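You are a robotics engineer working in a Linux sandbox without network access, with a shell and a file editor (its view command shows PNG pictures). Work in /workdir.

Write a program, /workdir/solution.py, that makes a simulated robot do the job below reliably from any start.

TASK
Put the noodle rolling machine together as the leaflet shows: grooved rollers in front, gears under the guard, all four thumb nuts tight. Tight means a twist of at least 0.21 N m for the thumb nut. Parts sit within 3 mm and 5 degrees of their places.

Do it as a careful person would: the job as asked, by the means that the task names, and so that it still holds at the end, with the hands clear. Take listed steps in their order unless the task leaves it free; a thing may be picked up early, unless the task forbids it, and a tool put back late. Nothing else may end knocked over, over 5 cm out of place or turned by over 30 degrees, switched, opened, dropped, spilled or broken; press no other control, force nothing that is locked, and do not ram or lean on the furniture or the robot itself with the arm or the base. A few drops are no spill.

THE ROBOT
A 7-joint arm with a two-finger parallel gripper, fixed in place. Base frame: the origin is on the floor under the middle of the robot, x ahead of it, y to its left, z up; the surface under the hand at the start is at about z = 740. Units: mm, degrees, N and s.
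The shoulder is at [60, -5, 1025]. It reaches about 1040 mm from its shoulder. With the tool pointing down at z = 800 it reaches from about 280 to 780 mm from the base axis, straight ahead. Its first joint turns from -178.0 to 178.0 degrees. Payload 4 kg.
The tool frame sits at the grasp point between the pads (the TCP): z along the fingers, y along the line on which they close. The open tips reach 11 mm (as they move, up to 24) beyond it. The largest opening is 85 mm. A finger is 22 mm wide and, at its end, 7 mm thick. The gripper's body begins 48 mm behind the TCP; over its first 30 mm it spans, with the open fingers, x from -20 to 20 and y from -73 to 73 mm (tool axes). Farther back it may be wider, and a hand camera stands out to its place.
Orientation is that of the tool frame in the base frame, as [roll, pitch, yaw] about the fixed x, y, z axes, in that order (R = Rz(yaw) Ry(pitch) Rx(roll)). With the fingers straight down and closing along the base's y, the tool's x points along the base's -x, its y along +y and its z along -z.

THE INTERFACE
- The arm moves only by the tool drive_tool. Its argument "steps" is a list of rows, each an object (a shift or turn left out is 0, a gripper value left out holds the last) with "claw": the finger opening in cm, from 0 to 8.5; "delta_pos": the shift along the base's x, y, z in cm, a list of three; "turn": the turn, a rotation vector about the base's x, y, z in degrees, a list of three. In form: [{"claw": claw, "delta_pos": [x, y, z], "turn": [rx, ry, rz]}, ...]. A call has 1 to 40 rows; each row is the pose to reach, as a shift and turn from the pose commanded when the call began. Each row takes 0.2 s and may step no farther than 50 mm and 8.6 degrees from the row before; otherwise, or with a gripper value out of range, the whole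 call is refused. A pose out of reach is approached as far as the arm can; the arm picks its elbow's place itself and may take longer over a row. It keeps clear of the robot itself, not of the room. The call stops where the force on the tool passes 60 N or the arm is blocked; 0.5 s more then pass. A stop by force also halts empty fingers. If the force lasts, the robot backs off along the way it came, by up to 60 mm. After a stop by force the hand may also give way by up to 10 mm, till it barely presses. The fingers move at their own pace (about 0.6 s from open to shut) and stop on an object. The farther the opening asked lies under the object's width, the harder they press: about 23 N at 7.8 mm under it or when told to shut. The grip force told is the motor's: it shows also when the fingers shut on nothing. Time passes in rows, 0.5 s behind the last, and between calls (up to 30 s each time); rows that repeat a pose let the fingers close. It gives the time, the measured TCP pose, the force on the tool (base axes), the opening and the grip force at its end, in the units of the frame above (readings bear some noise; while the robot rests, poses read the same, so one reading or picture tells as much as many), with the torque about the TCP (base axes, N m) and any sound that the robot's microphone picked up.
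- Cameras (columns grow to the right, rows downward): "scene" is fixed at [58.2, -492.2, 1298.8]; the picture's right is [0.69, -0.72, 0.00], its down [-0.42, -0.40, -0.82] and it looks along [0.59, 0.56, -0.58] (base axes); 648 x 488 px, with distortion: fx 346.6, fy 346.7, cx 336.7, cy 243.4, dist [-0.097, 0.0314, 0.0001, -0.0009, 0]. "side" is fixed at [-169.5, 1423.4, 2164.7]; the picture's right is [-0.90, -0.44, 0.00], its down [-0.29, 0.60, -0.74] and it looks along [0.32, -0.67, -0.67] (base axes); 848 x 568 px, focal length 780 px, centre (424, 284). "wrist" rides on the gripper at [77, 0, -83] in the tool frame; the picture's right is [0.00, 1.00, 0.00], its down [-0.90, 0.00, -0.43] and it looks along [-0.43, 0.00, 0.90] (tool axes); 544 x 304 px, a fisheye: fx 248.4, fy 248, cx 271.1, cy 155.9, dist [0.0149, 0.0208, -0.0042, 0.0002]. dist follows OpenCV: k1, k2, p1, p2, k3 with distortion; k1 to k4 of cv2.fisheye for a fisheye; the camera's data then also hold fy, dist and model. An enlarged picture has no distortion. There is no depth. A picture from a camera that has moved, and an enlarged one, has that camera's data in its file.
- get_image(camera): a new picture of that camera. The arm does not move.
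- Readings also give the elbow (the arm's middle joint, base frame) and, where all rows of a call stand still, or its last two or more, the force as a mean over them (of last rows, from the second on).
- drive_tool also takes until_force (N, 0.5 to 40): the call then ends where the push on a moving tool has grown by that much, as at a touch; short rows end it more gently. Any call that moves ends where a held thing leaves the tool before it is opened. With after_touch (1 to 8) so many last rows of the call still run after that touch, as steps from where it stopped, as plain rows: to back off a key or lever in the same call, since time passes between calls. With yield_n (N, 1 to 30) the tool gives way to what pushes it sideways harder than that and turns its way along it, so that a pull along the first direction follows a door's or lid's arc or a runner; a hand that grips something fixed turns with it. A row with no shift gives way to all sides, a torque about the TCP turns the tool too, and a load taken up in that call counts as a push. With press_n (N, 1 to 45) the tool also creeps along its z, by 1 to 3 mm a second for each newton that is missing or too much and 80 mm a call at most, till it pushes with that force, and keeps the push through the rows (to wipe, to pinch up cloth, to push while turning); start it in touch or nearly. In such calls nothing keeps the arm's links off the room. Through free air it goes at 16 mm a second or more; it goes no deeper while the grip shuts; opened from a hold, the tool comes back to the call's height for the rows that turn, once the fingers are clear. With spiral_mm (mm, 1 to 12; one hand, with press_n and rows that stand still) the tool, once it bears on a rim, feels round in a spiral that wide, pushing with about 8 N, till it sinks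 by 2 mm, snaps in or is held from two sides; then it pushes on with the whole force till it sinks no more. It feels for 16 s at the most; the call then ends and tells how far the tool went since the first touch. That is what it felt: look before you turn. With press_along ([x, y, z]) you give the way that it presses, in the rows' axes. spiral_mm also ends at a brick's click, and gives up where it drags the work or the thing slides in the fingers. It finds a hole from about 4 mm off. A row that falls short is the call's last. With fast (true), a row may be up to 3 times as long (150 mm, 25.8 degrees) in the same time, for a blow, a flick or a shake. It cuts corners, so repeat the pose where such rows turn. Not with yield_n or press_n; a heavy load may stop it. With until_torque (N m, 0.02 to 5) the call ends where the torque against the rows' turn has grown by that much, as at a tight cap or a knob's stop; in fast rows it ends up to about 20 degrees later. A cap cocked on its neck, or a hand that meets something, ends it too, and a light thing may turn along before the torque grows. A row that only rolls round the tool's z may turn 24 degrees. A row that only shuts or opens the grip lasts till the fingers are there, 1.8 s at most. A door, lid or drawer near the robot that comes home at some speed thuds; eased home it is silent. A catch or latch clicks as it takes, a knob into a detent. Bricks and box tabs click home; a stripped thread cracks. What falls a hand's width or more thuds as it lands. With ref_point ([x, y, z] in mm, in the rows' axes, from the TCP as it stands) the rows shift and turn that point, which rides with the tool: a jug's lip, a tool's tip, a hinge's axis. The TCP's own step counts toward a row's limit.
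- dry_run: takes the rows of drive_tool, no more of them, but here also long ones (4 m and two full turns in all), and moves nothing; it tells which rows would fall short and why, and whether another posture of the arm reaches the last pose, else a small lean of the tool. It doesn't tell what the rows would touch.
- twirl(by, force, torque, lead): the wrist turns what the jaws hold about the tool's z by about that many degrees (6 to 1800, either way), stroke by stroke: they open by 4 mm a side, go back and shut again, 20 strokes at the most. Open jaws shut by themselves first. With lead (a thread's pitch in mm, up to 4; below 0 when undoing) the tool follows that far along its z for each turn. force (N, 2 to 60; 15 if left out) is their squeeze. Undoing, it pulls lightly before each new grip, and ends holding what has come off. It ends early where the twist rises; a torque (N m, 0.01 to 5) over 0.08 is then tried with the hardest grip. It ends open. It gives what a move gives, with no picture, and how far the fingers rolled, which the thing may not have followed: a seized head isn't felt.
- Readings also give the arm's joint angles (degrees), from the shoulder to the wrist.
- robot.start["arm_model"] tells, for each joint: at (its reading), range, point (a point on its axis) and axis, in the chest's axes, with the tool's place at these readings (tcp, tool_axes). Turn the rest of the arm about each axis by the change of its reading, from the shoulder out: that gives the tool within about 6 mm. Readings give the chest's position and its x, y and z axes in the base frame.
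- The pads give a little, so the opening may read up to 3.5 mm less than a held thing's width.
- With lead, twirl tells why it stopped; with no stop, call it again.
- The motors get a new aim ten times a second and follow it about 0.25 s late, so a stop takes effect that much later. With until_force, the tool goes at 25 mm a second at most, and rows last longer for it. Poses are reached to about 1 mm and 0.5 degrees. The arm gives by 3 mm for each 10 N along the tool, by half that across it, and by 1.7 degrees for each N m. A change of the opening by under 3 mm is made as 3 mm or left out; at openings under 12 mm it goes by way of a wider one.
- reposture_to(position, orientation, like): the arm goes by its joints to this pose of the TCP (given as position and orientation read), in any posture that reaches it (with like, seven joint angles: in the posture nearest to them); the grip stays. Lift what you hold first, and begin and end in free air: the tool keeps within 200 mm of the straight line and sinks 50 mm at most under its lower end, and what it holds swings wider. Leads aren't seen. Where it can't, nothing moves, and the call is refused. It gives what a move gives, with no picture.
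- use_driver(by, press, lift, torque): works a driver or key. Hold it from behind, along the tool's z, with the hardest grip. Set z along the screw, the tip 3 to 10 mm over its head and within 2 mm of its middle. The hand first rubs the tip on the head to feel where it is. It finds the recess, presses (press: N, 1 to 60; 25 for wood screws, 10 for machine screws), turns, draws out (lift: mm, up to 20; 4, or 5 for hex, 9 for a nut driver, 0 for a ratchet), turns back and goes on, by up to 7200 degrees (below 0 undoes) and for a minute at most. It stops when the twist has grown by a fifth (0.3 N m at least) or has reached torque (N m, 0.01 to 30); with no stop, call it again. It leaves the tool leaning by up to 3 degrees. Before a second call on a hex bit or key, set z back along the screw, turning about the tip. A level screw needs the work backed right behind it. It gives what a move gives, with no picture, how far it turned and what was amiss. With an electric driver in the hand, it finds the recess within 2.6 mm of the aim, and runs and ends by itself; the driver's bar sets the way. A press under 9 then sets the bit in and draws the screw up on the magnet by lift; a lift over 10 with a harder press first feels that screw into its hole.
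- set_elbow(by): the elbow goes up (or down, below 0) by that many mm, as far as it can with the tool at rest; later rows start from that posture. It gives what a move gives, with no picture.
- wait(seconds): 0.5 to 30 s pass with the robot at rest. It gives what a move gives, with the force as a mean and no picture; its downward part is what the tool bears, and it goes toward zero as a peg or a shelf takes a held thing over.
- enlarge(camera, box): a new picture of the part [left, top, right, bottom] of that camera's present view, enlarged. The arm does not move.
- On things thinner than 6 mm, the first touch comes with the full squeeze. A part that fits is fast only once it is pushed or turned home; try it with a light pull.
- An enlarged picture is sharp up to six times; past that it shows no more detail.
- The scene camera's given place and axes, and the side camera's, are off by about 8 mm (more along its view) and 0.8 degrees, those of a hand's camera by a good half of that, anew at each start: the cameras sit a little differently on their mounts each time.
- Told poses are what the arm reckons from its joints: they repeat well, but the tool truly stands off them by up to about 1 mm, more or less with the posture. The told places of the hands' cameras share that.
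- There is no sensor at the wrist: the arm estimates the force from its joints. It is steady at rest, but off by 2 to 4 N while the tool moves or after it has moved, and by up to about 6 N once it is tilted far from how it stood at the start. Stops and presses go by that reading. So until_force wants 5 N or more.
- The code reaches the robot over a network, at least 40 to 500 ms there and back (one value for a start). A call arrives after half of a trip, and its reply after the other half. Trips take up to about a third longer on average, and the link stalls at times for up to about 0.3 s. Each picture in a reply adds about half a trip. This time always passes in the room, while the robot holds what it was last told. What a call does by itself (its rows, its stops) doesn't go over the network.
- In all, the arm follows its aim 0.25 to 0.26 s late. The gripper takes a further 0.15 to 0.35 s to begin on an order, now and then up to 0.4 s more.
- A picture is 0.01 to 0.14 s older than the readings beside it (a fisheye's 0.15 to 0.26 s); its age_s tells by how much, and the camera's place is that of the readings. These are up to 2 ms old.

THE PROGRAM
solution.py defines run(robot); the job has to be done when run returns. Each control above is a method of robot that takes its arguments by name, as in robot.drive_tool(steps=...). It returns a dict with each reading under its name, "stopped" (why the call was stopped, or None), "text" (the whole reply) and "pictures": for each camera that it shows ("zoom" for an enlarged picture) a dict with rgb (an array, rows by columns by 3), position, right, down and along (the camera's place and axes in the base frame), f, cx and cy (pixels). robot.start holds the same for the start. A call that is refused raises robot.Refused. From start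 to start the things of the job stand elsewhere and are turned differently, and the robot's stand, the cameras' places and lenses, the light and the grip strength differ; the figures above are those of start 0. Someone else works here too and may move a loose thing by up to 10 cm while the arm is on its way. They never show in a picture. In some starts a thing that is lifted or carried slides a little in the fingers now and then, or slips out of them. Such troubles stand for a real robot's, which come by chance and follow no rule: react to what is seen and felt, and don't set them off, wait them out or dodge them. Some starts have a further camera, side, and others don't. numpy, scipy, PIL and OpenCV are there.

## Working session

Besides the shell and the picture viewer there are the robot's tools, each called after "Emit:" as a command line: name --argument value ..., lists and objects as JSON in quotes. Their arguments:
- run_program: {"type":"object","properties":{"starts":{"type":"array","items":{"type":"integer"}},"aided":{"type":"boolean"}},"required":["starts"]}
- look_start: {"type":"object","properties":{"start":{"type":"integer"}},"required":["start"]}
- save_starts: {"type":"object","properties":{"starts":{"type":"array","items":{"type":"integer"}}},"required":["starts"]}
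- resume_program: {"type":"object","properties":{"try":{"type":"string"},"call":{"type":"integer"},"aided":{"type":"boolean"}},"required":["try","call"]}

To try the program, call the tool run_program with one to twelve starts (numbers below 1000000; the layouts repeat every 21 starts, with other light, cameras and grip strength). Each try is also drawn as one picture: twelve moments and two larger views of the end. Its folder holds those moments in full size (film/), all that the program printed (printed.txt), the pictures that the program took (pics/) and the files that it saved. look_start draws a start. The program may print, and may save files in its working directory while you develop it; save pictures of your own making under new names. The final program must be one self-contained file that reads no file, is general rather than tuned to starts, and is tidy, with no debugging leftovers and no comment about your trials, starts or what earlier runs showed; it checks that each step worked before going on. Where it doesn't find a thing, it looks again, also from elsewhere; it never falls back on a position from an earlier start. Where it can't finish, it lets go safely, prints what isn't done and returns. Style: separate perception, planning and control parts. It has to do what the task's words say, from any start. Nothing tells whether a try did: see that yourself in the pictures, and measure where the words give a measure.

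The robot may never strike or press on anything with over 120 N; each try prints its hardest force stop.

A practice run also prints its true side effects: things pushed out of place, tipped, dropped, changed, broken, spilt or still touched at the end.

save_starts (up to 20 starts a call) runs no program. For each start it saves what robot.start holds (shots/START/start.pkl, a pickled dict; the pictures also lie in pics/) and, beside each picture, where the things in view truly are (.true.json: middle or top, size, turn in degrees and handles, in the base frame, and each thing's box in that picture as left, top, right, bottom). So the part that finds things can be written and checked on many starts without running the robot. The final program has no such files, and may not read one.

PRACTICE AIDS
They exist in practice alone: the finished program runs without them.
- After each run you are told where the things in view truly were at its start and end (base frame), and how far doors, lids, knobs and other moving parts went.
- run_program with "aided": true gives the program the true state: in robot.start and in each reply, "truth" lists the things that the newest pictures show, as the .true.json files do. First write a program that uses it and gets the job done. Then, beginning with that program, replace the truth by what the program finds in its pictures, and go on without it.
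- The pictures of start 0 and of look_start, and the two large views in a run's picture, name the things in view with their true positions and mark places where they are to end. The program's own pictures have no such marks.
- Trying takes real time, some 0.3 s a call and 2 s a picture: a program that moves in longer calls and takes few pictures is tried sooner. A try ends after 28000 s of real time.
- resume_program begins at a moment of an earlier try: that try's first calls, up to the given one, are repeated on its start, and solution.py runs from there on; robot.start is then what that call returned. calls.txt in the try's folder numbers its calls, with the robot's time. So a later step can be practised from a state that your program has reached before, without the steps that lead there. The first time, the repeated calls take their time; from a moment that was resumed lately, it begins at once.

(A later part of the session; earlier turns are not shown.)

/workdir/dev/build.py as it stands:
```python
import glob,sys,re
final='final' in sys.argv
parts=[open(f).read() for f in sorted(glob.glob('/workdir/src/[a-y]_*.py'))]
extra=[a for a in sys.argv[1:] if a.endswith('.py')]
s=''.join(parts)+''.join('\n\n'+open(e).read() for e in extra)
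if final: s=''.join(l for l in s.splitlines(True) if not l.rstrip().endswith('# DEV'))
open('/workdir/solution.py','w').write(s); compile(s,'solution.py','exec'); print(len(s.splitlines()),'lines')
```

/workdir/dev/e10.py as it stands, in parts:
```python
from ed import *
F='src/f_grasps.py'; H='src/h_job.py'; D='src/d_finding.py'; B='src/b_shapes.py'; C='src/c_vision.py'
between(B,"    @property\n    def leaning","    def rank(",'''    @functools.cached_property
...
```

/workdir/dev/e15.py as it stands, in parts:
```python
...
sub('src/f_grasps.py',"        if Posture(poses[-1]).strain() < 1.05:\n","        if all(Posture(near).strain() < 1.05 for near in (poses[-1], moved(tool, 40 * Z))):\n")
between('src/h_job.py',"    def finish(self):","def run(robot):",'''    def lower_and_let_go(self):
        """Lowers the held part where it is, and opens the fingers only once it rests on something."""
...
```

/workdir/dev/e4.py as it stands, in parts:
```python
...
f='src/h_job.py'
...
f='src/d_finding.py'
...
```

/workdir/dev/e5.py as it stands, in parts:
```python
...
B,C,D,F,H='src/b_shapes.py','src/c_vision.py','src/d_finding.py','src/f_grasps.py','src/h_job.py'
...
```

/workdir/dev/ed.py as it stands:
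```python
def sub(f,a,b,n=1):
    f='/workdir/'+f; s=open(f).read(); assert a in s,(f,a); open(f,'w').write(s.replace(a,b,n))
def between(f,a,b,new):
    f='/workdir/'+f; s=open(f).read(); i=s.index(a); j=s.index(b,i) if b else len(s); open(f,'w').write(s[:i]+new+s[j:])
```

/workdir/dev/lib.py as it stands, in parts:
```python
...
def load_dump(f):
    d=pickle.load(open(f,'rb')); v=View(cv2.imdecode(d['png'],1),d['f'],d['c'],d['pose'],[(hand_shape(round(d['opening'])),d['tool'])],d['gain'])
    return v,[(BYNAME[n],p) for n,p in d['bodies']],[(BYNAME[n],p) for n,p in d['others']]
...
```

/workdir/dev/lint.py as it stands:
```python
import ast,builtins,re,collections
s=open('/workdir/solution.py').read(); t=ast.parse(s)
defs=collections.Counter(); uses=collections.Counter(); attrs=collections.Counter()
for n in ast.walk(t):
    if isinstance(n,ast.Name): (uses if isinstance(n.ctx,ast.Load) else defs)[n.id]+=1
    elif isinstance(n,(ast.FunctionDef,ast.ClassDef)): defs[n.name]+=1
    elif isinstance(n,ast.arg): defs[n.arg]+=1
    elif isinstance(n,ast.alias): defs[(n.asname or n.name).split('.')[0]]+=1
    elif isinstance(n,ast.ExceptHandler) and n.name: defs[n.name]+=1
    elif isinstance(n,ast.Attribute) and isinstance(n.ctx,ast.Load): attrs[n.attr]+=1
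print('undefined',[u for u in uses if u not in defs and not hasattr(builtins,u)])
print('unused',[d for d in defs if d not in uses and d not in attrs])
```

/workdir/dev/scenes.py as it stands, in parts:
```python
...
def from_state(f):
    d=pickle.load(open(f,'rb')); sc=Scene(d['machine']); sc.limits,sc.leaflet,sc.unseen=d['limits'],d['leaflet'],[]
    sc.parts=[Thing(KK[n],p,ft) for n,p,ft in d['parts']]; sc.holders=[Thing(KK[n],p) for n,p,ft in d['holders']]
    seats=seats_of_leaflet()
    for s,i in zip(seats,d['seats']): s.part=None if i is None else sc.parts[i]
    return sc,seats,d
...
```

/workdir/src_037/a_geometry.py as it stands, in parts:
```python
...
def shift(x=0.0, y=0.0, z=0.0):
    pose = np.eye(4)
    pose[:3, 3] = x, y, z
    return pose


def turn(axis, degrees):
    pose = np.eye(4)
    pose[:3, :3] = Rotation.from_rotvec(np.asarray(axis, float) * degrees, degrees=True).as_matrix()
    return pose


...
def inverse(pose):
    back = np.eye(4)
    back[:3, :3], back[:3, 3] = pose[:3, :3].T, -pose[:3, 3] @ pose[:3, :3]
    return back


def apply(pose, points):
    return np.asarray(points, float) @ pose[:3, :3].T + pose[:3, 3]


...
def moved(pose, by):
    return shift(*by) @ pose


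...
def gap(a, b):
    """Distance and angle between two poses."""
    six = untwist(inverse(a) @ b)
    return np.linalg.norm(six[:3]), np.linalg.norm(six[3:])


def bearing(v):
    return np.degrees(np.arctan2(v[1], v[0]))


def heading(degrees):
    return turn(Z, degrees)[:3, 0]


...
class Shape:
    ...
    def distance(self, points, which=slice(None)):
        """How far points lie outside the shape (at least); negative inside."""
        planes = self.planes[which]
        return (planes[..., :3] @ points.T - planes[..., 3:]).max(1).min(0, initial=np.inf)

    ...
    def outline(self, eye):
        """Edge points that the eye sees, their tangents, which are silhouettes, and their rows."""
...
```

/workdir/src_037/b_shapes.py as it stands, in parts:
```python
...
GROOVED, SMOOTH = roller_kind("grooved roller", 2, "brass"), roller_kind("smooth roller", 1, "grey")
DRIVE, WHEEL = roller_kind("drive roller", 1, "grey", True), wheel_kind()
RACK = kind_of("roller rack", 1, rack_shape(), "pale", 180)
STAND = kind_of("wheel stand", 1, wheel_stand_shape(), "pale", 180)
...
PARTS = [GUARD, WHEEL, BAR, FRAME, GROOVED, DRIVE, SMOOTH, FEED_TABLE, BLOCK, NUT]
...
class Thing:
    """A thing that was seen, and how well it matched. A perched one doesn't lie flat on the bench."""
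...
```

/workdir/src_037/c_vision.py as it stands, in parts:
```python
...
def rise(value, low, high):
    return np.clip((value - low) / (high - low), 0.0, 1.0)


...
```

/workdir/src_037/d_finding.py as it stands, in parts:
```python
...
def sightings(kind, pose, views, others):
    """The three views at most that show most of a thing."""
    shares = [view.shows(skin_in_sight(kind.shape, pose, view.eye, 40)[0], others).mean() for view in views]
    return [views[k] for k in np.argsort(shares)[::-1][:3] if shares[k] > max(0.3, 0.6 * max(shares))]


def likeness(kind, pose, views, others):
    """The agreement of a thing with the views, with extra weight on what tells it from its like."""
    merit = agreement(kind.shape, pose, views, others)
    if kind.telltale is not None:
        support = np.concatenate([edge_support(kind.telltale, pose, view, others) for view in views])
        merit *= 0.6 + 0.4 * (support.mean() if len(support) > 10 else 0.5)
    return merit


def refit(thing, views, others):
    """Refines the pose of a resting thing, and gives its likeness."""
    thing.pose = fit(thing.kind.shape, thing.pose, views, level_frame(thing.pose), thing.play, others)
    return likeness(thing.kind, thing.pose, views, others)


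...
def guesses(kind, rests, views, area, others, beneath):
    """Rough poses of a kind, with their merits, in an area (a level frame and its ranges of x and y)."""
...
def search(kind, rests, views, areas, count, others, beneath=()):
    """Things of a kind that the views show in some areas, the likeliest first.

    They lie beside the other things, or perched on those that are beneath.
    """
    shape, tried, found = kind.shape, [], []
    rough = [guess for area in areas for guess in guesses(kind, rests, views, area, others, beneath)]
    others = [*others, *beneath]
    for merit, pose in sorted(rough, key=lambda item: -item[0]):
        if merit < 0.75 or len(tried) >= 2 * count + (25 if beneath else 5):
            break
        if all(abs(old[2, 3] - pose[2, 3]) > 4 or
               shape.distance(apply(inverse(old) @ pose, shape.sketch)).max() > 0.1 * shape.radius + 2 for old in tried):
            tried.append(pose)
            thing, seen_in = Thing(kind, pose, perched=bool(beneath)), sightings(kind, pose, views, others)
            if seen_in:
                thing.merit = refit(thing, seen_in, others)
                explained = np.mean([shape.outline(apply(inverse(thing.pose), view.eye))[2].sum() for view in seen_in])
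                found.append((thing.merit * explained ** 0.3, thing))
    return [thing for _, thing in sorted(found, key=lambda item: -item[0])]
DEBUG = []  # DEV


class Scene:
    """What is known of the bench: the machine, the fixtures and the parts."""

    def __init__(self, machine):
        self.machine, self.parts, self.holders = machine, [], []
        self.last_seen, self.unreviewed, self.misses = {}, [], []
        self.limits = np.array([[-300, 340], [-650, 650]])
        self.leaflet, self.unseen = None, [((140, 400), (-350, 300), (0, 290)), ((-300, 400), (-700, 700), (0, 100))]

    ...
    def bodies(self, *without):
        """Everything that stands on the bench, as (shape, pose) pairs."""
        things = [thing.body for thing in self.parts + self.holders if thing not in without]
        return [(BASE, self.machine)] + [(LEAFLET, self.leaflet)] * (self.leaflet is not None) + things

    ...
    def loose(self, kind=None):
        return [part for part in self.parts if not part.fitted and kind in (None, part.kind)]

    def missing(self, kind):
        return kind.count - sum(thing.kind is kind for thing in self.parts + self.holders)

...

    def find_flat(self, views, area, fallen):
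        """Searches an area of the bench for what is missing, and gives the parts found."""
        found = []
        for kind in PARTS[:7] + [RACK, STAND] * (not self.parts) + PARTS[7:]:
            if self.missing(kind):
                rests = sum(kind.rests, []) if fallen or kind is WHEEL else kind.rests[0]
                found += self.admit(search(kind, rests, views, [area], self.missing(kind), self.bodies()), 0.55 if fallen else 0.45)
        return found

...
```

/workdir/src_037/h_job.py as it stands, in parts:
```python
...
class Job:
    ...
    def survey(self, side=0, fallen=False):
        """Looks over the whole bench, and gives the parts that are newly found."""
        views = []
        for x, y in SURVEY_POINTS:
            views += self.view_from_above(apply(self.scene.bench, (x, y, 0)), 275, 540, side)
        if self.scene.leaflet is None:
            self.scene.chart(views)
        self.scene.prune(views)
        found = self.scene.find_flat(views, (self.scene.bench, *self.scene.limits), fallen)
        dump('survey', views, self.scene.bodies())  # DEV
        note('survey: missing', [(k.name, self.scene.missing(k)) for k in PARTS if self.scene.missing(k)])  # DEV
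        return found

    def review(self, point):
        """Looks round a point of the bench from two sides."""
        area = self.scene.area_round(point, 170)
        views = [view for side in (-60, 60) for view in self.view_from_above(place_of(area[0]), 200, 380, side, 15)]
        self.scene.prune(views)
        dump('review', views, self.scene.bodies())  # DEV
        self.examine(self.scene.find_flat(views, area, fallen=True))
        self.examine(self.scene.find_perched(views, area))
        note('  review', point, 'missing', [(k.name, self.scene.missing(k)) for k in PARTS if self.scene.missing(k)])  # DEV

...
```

```bash
cd /workdir/dev; export OMP_NUM_THREADS=1; cat > e17.py <<'E'
from ed import *
between('src/d_finding.py',"    shape, tried, found = kind.shape, [], []\n    rough =","class Scene:",'''    shape, tried, found = kind.shape, [], []
    rough = [guess for area in areas for guess in guesses(kind, rests, views, area, others, beneath)]
    others = [*others, *beneath]

    def refine(pose):
        thing, seen_in = Thing(kind, pose, perched=bool(beneath), merit=0.0), sightings(kind, pose, views, others)
        if seen_in:
            thing.merit = refit(thing, seen_in, others)
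            explained = np.mean([shape.outline(apply(inverse(thing.pose), view.eye))[2].sum() for view in seen_in])
            found.append((thing.merit * explained ** 0.3, thing))
        return thing.merit

    for merit, pose in sorted(rough, key=lambda item: -item[0]):
        if merit < 0.75 or len(tried) >= 2 * count + (25 if beneath else 5):
            break
        if all(abs(old[2, 3] - pose[2, 3]) > 4 or
               shape.distance(apply(inverse(old) @ pose, shape.sketch)).max() > 0.1 * shape.radius + 2 for old in tried):
            tried.append(pose)
            if refine(pose) < 0.65 and len(tried) <= count + 1:  # it may have caught the edge of a neighbour
                for side in range(0, 360, 90):
                    refine(moved(pose, 6 * heading(bearing(pose[:3, 0]) + side)))
    return [thing for _, thing in sorted(found, key=lambda item: -item[0])]


''')
sub('src/d_finding.py','def find_flat(self, views, area, fallen):\n        """Searches an area of the bench for what is missing, and gives the parts found."""','def find_flat(self, views, area, fallen, least):\n        """Searches an area of the bench for what is missing, and gives the parts found with at least some merit."""')
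sub('src/d_finding.py',"self.bodies()), 0.55 if fallen else 0.45)","self.bodies()), least)")
sub('src/h_job.py',"*self.scene.limits), fallen)","*self.scene.limits), fallen, 0.35 if fallen else 0.45)")
sub('src/h_job.py',"find_flat(views, area, fallen=True)","find_flat(views, area, fallen=True, least=0.55)")
E
python e17.py; ./b.sh x_run.py; cat > t_sv.py <<'E'
from t_all import *
for R in sys.argv[1:]:
    fs=sorted(glob.glob(R+'/d/*_survey.pkl'))
    if not fs: continue
    call=fs[0].split('_')[-2]; fs=[f for f in fs if f.split('_')[-2]==call]
    st=f'{R}/s/{call}.pkl'
    if not os.path.exists(st): continue
    old,_,d=from_state(st); views=[load_dump(f)[0] for f in fs]
    sc=Scene(old.machine); sc.limits,sc.leaflet,sc.unseen=old.limits,old.leaflet,[]
    t=time.time(); sc.find_flat(views,(sc.bench,*sc.limits),False,0.45)
    far=[(p.kind.name,round(min([np.linalg.norm(p.middle-q.middle) for q in old.parts+old.holders if q.kind is p.kind]+[999]),1)) for p in sc.parts+sc.holders]
    print(R[8:],'%.0fs'%(time.time()-t),' '.join('%s%.0f'%(k.name.split()[0][:2]+k.name.split()[1][0],100*min([p.merit for p in sc.parts+sc.holders if p.kind is k]+[9]*1)) for k in PARTS+[RACK,STAND]),[k.name for k in PARTS if sc.missing(k)],[f for f in far if f[1]>2],flush=True)
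E
(timeout 570 python t_sv.py ../runs/039_* ../runs/032_* > o1.txt 2>&1 & timeout 570 python t_sv.py ../runs/033_* ../runs/02[7-9]_* > o2.txt 2>&1; wait); cat o1.txt o2.txt
```

```text
2512 lines
Traceback (most recent call last):
  File "/workdir/dev/t_sv.py", line 10, in <module>
    t=time.time(); sc.find_flat(views,(sc.bench,*sc.limits),False,0.45)
                   ~~~~~~~~~~~~^^^^^^^^^^^^^^^^^^^^^^^^^^^^^^^^^^^^^^^^
  File "/workdir/src/d_finding.py", line 283, in find_flat
    found += self.admit(search(kind, rests, views, [area], self.missing(kind), self.bodies()), least)
             ~~~~~~~~~~^^^^^^^^^^^^^^^^^^^^^^^^^^^^^^^^^^^^^^^^^^^^^^^^^^^^^^^^^^^^^^^^^^^^^^^^^^^^^^
  File "/workdir/src/d_finding.py", line 262, in admit
    DEBUG.append((thing.kind.name, thing.merit, self.plausible(thing), thing))  # DEV
    ^^^^^
NameError: name 'DEBUG' is not defined
Traceback (most recent call last):
  File "/workdir/dev/t_sv.py", line 10, in <module>
    t=time.time(); sc.find_flat(views,(sc.bench,*sc.limits),False,0.45)
                   ~~~~~~~~~~~~^^^^^^^^^^^^^^^^^^^^^^^^^^^^^^^^^^^^^^^^
  File "/workdir/src/d_finding.py", line 283, in find_flat
    found += self.admit(search(kind, rests, views, [area], self.missing(kind), self.bodies()), least)
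             ~~~~~~~~~~^^^^^^^^^^^^^^^^^^^^^^^^^^^^^^^^^^^^^^^^^^^^^^^^^^^^^^^^^^^^^^^^^^^^^^^^^^^^^^
  File "/workdir/src/d_finding.py", line 262, in admit
    DEBUG.append((thing.kind.name, thing.merit, self.plausible(thing), thing))  # DEV
    ^^^^^
NameError: name 'DEBUG' is not defined
```

```bash
cd /workdir/dev; export OMP_NUM_THREADS=1; sed -i '/DEBUG.append/d' ../src/d_finding.py; grep -n DEBUG ../src/*.py x_*.py; (timeout 570 python t_sv.py ../runs/039_* ../runs/032_* > o1.txt 2>&1 & timeout 570 python t_sv.py ../runs/033_* ../runs/02[7-9]_* > o2.txt 2>&1; wait); cat o1.txt o2.txt
```

```text
039_start29 46s geg94 haw88 clb87 sif81 grr81 drr80 smr87 fet87 beb78 thn92 ror65 whs80 [] []
039_start30 41s geg96 haw90 clb93 sif92 grr74 drr56 smr84 fet87 beb83 thn89 ror64 whs71 [] [('drive roller', 999)]
039_start31 41s geg88 haw83 clb91 sif85 grr75 drr67 smr85 fet96 beb82 thn93 ror61 whs75 [] []
039_start40 40s geg93 haw84 clb96 sif86 grr79 drr68 smr86 fet92 beb81 thn85 ror56 whs79 [] [('roller rack', np.float64(13.1))]
039_start41 39s geg91 haw84 clb99 sif84 grr83 drr73 smr90 fet86 beb79 thn89 ror67 whs80 [] []
039_start46 45s geg98 haw94 clb95 sif83 grr84 drr77 smr87 fet86 beb81 thn90 ror67 whs86 [] []
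039_start49 40s geg98 haw94 clb87 sif91 grr85 drr77 smr91 fet89 beb84 thn98 ror74 whs85 [] []
032_start1 41s geg94 haw81 clb88 sif83 grr71 drr56 smr71 fet78 beb74 thn86 ror60 whs75 [] []
032_start10 41s geg90 haw84 clb90 sif82 grr70 drr63 smr81 fet91 beb85 thn92 ror59 whs78 [] []
032_start15 41s geg98 haw93 clb87 sif84 grr85 drr71 smr88 fet95 beb79 thn96 ror68 whs81 [] []
032_start3 38s geg94 haw91 clb96 sif88 grr88 drr69 smr86 fet86 beb85 thn97 ror61 whs79 [] []
032_start7 41s geg97 haw93 clb91 sif88 grr85 drr76 smr88 fet95 beb81 thn99 ror68 whs83 [] []
032_start8 45s geg98 haw92 clb90 sif81 grr87 drr83 smr84 fet87 beb78 thn97 ror64 whs83 [] []
033_start15 41s geg97 haw94 clb86 sif81 grr85 drr70 smr86 fet95 beb82 thn93 ror66 whs80 [] []
033_start23 43s geg93 haw99 clb97 sif87 grr90 drr84 smr88 fet90 beb87 thn97 ror73 whs86 [] []
033_start26 42s geg97 haw84 clb90 sif92 grr88 drr83 smr84 fet89 beb90 thn94 ror67 whs81 [] []
033_start32 42s geg93 haw86 clb98 sif83 grr87 drr65 smr94 fet89 beb80 thn99 ror63 whs81 [] []
033_start33 36s geg99 haw89 clb89 sif91 grr89 drr70 smr90 fet88 beb86 thn99 ror66 whs79 [] []
033_start34 37s geg97 haw88 clb85 sif94 grr79 drr75 smr83 fet88 beb79 thn94 ror65 whs84 [] []
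033_start8 45s geg94 haw89 clb97 sif79 grr83 drr78 smr81 fet87 beb78 thn98 ror66 whs77 [] []
027_start0 42s geg93 haw93 clb92 sif85 grr85 drr71 smr90 fet84 beb79 thn98 ror72 whs76 [] []
027_start14 52s geg92 haw88 clb93 sif94 grr82 drr66 smr90 fet89 beb85 thn95 ror60 whs80 [] []
027_start15 41s geg99 haw92 clb88 sif81 grr85 drr72 smr87 fet94 beb79 thn90 ror65 whs80 [] []
027_start17 50s geg89 haw92 clb83 sif90 grr79 drr67 smr77 fet92 beb84 thn91 ror56 whs76 [] []
027_start18 42s geg88 haw94 clb99 sif82 grr89 drr74 smr83 fet87 beb79 thn95 ror66 whs81 [] [('bearing block', np.float64(219.1))]
027_start4 48s geg86 haw87 clb92 sif64 grr76 drr68 smr73 fet87 beb72 thn81 ror61 whs69 [] []
```

```bash
cd /workdir/runs; python - <<'E'
import glob,re,collections,numpy as np
S=collections.defaultdict(list);H=collections.defaultdict(list);I=collections.defaultdict(list)
for f in glob.glob('02[4-9]_*/log.txt')+glob.glob('03*/log.txt'):
    cur=None
    for l in open(f):
        m=re.search(r'<- ([a-z ]+?) \[',l)
        if m: cur=m.group(1)
        m=re.search(r'see ([a-z ]+) ([\d.]+) ',l)
        if m: S[m.group(1)].append(float(m.group(2)))
        m=re.search(r'hold ([\d.]+) ',l)
        if m: H[cur].append(float(m.group(1)))
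        m=re.search(r'inspect ([\d.]+) ',l)
        if m: I[cur].append(float(m.group(1)))
for name,D in (('see',S),('hold',H),('inspect',I)):
    print(name)
    for k,v in D.items(): print('  ',k,len(v),np.sort(v)[:9].round(2).tolist(),'med',np.median(v))
E
cd ../dev; cat > t_e.py <<'E'
from t_all import *
for f in sorted(glob.glob('/workdir/runs/*_start40/s/*.pkl'))[:1]:
    old,_,d=from_state(f); print(old.holders[0].middle, bearing(old.holders[0].pose[:3,0]))
E
python t_e.py
```

```text
see
   hand wheel 61 [0.0, 0.0, 0.0, 0.03, 0.05, 0.08, 0.14, 0.2, 0.29] med 0.86
   side frame 121 [0.76, 0.81, 0.82, 0.82, 0.83, 0.83, 0.83, 0.83, 0.83] med 0.94
   grooved roller 83 [0.68, 0.69, 0.7, 0.7, 0.74, 0.74, 0.74, 0.74, 0.74] med 0.8
   smooth roller 44 [0.75, 0.77, 0.79, 0.8, 0.8, 0.8, 0.81, 0.81, 0.82] med 0.845
   drive roller 43 [0.46, 0.56, 0.66, 0.68, 0.69, 0.69, 0.69, 0.69, 0.7] med 0.75
   bearing block 194 [0.34, 0.43, 0.43, 0.51, 0.55, 0.61, 0.71, 0.73, 0.77] med 0.94
   clamp bar 83 [0.86, 0.86, 0.87, 0.88, 0.89, 0.89, 0.89, 0.89, 0.9] med 0.96
   thumb nut 241 [0.0, 0.0, 0.0, 0.0, 0.0, 0.0, 0.0, 0.0, 0.0] med 0.91
   feed table 112 [0.06, 0.08, 0.15, 0.22, 0.24, 0.3, 0.32, 0.4, 0.45] med 0.79
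   gear guard 71 [0.18, 0.18, 0.33, 0.36, 0.39, 0.46, 0.47, 0.49, 0.49] med 0.95
hold
   hand wheel 47 [0.27, 0.78, 0.8, 0.8, 0.8, 0.81, 0.81, 0.84, 0.85] med 0.95
   side frame 100 [0.76, 0.82, 0.83, 0.84, 0.84, 0.85, 0.85, 0.85, 0.86] med 0.96
   grooved roller 82 [0.89, 0.91, 0.91, 0.91, 0.92, 0.92, 0.92, 0.93, 0.93] med 0.98
   smooth roller 41 [0.86, 0.86, 0.88, 0.88, 0.89, 0.91, 0.91, 0.91, 0.91] med 0.94
   drive roller 40 [0.83, 0.86, 0.88, 0.88, 0.89, 0.9, 0.91, 0.92, 0.92] med 0.995
   bearing block 171 [0.89, 0.91, 0.92, 0.93, 0.95, 0.98, 0.98, 0.98, 0.99] med 1.06
   clamp bar 78 [0.59, 0.98, 0.98, 0.99, 0.99, 1.0, 1.0, 1.0, 1.01] med 1.05
   thumb nut 180 [0.75, 0.76, 0.76, 0.76, 0.76, 0.77, 0.77, 0.77, 0.78] med 1.0150000000000001
   feed table 72 [0.73, 0.73, 0.76, 0.8, 0.82, 0.82, 0.84, 0.86, 0.86] med 0.935
   gear guard 45 [0.93, 0.95, 0.96, 0.96, 0.97, 0.98, 0.98, 0.98, 0.99] med 1.03
inspect
   side frame 89 [0.05, 0.07, 0.12, 0.12, 0.15, 0.16, 0.73, 0.75, 0.78] med 0.9
   grooved roller 82 [0.74, 0.77, 0.78, 0.79, 0.8, 0.81, 0.82, 0.83, 0.83] med 0.865
   smooth roller 45 [0.14, 0.22, 0.43, 0.78, 0.79, 0.9, 0.9, 0.91, 0.91] med 0.94
   drive roller 40 [0.82, 0.84, 0.85, 0.86, 0.86, 0.86, 0.87, 0.87, 0.88] med 0.91
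   bearing block 159 [0.74, 0.76, 0.76, 0.76, 0.76, 0.77, 0.79, 0.79, 0.79] med 0.92
   clamp bar 83 [0.0, 0.0, 0.0, 0.0, 0.0, 0.0, 0.84, 0.86, 0.87] med 0.94
   thumb nut 150 [0.79, 0.79, 0.8, 0.8, 0.8, 0.8, 0.8, 0.8, 0.8] med 0.85
   feed table 41 [0.57, 0.62, 0.66, 0.69, 0.7, 0.73, 0.76, 0.81, 0.82] med 0.89
   gear guard 33 [0.15, 0.18, 0.19, 0.82, 0.9, 0.91, 0.94, 0.95, 0.97] med 0.98
   hand wheel 28 [0.58, 0.66, 0.67, 0.7, 0.71, 0.75, 0.76, 0.76, 0.76] med 0.795
[558.96 507.71 755.5 ] 91.11721062135733
```

```bash
cd /workdir/runs; grep -H -B1 -A7 "see drive roller 0.[45]" 02[4-9]_*/log.txt 03*/log.txt | cut -c1-150 | head -24; grep -H "see feed table 0.[0-5]" 03[2-9]*/log.txt | cut -c1-120 | head; grep -H -B2 -A3 "inspect 0.[56]" 03[2-9]*/log.txt | cut -c1-130 | head -30
```

```text
024_start0/log.txt-[158] drive roller <- drive roller [530.01 346.32 756.63] seat w 32 46 lean 12 t 340.2
024_start0/log.txt:[161]   see drive roller 0.46 [-0.79  0.1   0.24 -0.    0.01 -0.46]
024_start0/log.txt-[161] SETBACK the drive roller isn't where it was
024_start0/log.txt-[166]   found [('drive roller', array([529.3 , 347.92, 763.41]), 0)]
024_start0/log.txt-[166]   review [530.01 346.32 756.63] missing []
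024_start0/log.txt-[166] drive roller <- drive roller [529.3  347.92 763.41] seat w 32 46 lean 0 t 355.8
024_start0/log.txt-[169]   see drive roller 0.70 [ 0.26  0.21 -0.12 -0.    0.   -0.01]
024_start0/log.txt-[171]   at grasp [ 0.03  0.1  -0.17  0.2   0.09 -0.31] None
024_start0/log.txt-[172]   closed 31.5 23.1 [ 0.09 -0.02 -0.47 -0.1  -0.01 -0.31] [ 0.8  2.2 -0.8]
--
027_start6/log.txt-[152] drive roller <- drive roller [ 706.44 -108.56  762.99] seat w 32 46.0 lean 0 skew 0 t 320.5
027_start6/log.txt:[155]   see drive roller 0.56 [ 0.72  0.83 -0.11  0.    0.04 -0.94]
027_start6/log.txt-[157]   at grasp [ 0.07 -0.14 -0.17 -0.1   0.1   0.13] None
027_start6/log.txt-[158]   closed 31.7 35.1 [ 0.13 -0.22 -0.27 -0.1   0.1   0.03] [0.4 2.  0.3]
027_start6/log.txt-[161]   hold 0.98 [-0.32  0.   -1.11 -0.01  0.74 -0.43] width 31.7 F [ 0.3  0.7 -2.5]
027_start6/log.txt-[162]   machine [-0.42 -0.28 -0.72  0.02  0.01  0.03]
027_start6/log.txt-[169]   aimed [ 0.35 -0.03  0.03 -0.33 -0.22 -0.15]
027_start6/log.txt-[170]     push left 1.4 off [ 0.15  0.29 -1.44] F [-0.5  1.2 -1.6] row 29: force
027_start6/log.txt-[173]   inspect 0.82 [-1.41  0.1   0.12  0.   -0.   -0.24]
```

```bash
cd /workdir/dev; export OMP_NUM_THREADS=1; cat > e18.py <<'E'
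from ed import *
sub('src/d_finding.py',"merit *= 0.6 + 0.4 * (support.mean() if len(support) > 10 else 0.5)","merit *= 0.6 + 0.4 * (rise(support.mean(), 0.1, 0.65) if len(support) > 10 else 0.7)")
E
python e18.py; cat > t_dr.py <<'E'
from t_all import *
for R in sys.argv[1:]:
    fs=sorted(glob.glob(R+'/d/*_survey.pkl'))
    if not fs: continue
    call=fs[0].split('_')[-2]; fs=[f for f in fs if f.split('_')[-2]==call]
    st=f'{R}/s/{call}.pkl'
    if not os.path.exists(st): continue
    old,_,d=from_state(st); views=[load_dump(f)[0] for f in fs]
    ref=(old.loose(DRIVE) or [Thing(DRIVE,shift(222,581,763.3)@turn(Z,-37)@shift(*-DRIVE.shape.middle))])[0]
    oth=old.bodies(*old.loose(SMOOTH),*old.loose(DRIVE),*old.holders)
    F=search(DRIVE,DRIVE.rests[0],views,[(old.bench,*old.limits)],1,oth)
    g=[gap(t.pose,ref.pose) for t in F]
    print(R[8:],'%.2f'%F[0].merit,np.round(g[0],1),'next wrong',[(round(t.merit,2),round(x[0]),round(x[1])) for t,x in zip(F,g) if x[0]>5 or x[1]>5][:1],flush=True)
E
(timeout 570 python t_dr.py ../runs/039_* ../runs/032_* > o1.txt 2>&1 & timeout 570 python t_dr.py ../runs/033_* ../runs/02[7-9]_* > o2.txt 2>&1; wait); cat o1.txt o2.txt
```

```text
039_start29 0.85 [0. 0.] next wrong [(np.float64(0.67), 8, 180)]
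039_start30 0.64 [0.3 1.2] next wrong [(np.float64(0.43), 18, 178)]
039_start31 0.75 [0. 0.] next wrong [(np.float64(0.59), 62, 0)]
039_start40 0.77 [0. 0.] next wrong [(np.float64(0.53), 22, 179)]
039_start41 0.83 [0. 0.] next wrong [(np.float64(0.65), 22, 180)]
039_start46 0.89 [0. 0.] next wrong [(np.float64(0.62), 0, 180)]
039_start49 0.87 [0. 0.] next wrong [(np.float64(0.6), 17, 180)]
032_start1 0.64 [0. 0.] next wrong [(np.float64(0.46), 9, 2)]
032_start10 0.70 [0. 0.] next wrong [(np.float64(0.45), 7, 6)]
032_start15 0.82 [0. 0.] next wrong [(np.float64(0.64), 0, 180)]
032_start3 0.80 [0. 0.] next wrong [(np.float64(0.51), 62, 0)]
032_start7 0.86 [0. 0.] next wrong [(np.float64(0.56), 0, 180)]
032_start8 0.91 [0. 0.] next wrong [(np.float64(0.66), 17, 180)]
032_start9 0.81 [0. 0.] next wrong [(np.float64(0.34), 14, 1)]
033_start15 0.81 [0. 0.] next wrong [(np.float64(0.62), 0, 180)]
033_start23 0.94 [0. 0.] next wrong [(np.float64(0.76), 0, 180)]
033_start26 0.89 [0. 0.] next wrong [(np.float64(0.66), 0, 180)]
033_start32 0.70 [0. 0.] next wrong [(np.float64(0.64), 23, 180)]
033_start33 0.80 [0. 0.] next wrong [(np.float64(0.58), 62, 0)]
033_start34 0.87 [0. 0.] next wrong [(np.float64(0.6), 0, 180)]
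033_start8 0.86 [0. 0.] next wrong [(np.float64(0.64), 17, 180)]
027_start0 0.80 [0.7 0.1] next wrong [(np.float64(0.55), 5, 5)]
027_start14 0.72 [0. 0.] next wrong [(np.float64(0.68), 0, 180)]
027_start15 0.84 [0. 0.] next wrong [(np.float64(0.64), 0, 180)]
027_start17 0.75 [0. 0.] next wrong [(np.float64(0.56), 1, 180)]
027_start18 0.84 [0. 0.] next wrong [(np.float64(0.53), 0, 180)]
027_start4 0.78 [0. 0.] next wrong [(np.float64(0.52), 1, 180)]
027_start6 0.81 [0. 0.] next wrong [(np.float64(0.58), 9, 0)]
```

```bash
cd /workdir; ls; ls src dev; wc -l src/*.py; ls runs | tail -20
```

```text
dev
pics
runs
shots
solution.py
src
src_024
src_026
src_027
src_032
src_037
start0
dev:
b.sh
ba.py
base.py
base_fit.pkl
bases.pkl
build.py
chk.py
e1.py
e10.py
e11.py
e12.py
e13.py
e14.py
e15.py
e16.py
e17.py
e18.py
e2.py
e3.py
e4.py
e5.py
e6.py
e7.py
e8.py
e9.py
ed.py
final_037.py
fit_base.py
fit_parts.py
found0.pkl
found1.pkl
found14.pkl
found17.pkl
found19.pkl
found2.pkl
found4.pkl
found5.pkl
found7.pkl
found8.pkl
lib.py
lint.py
log12.pkl
mont.py
o1.txt
o2.txt
rect.py
scenes.py
show.py
show2.py
sumlog.py
t1.py
t2.py
t3.py
t4.py
t5.py
t6.py
t_15.py
t_15b.py
t_19.py
t_all.py
t_base.py
t_c.py
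t_d.py
t_det.py
t_dims.py
t_dr.py
t_e.py
t_ft.py
t_g.py
t_g2.py
t_h8.py
t_knurl.py
t_lay.py
t_mem.py
t_mount.py
t_nut.py
t_p8.py
t_plan.py
t_rev.py
t_roll.py
t_score.py
t_sv.py
x_cfg.py
x_dev.py
x_elbow.py
x_exp.py
x_noise.py
x_run.py
x_survey.py

src:
a_geometry.py
b_shapes.py
c_vision.py
d_finding.py
e_reach.py
f_grasps.py
g_arm.py
h_job.py
   263 src/a_geometry.py
   230 src/b_shapes.py
   285 src/c_vision.py
   322 src/d_finding.py
   170 src/e_reach.py
   450 src/f_grasps.py
   161 src/g_arm.py
   546 src/h_job.py
  2427 total
033_start33
033_start34
033_start8
034_start33
035_start33
036_start32
037_start20
037_start21
037_start22
037_start24
037_start25
037_start27
037_start28
039_start29
039_start30
039_start31
039_start40
039_start41
039_start46
039_start49
```

```bash
cd /workdir; export OMP_NUM_THREADS=1; python dev/build.py final; python dev/lint.py; grep -nE 'note\(|dump\(|DEV|truth|open\(' solution.py | head; wc -l solution.py; python -c "import solution; print('ok')"
```

```text
2399 lines
undefined []
unused ['__init__', '_']
2399 solution.py
ok
```

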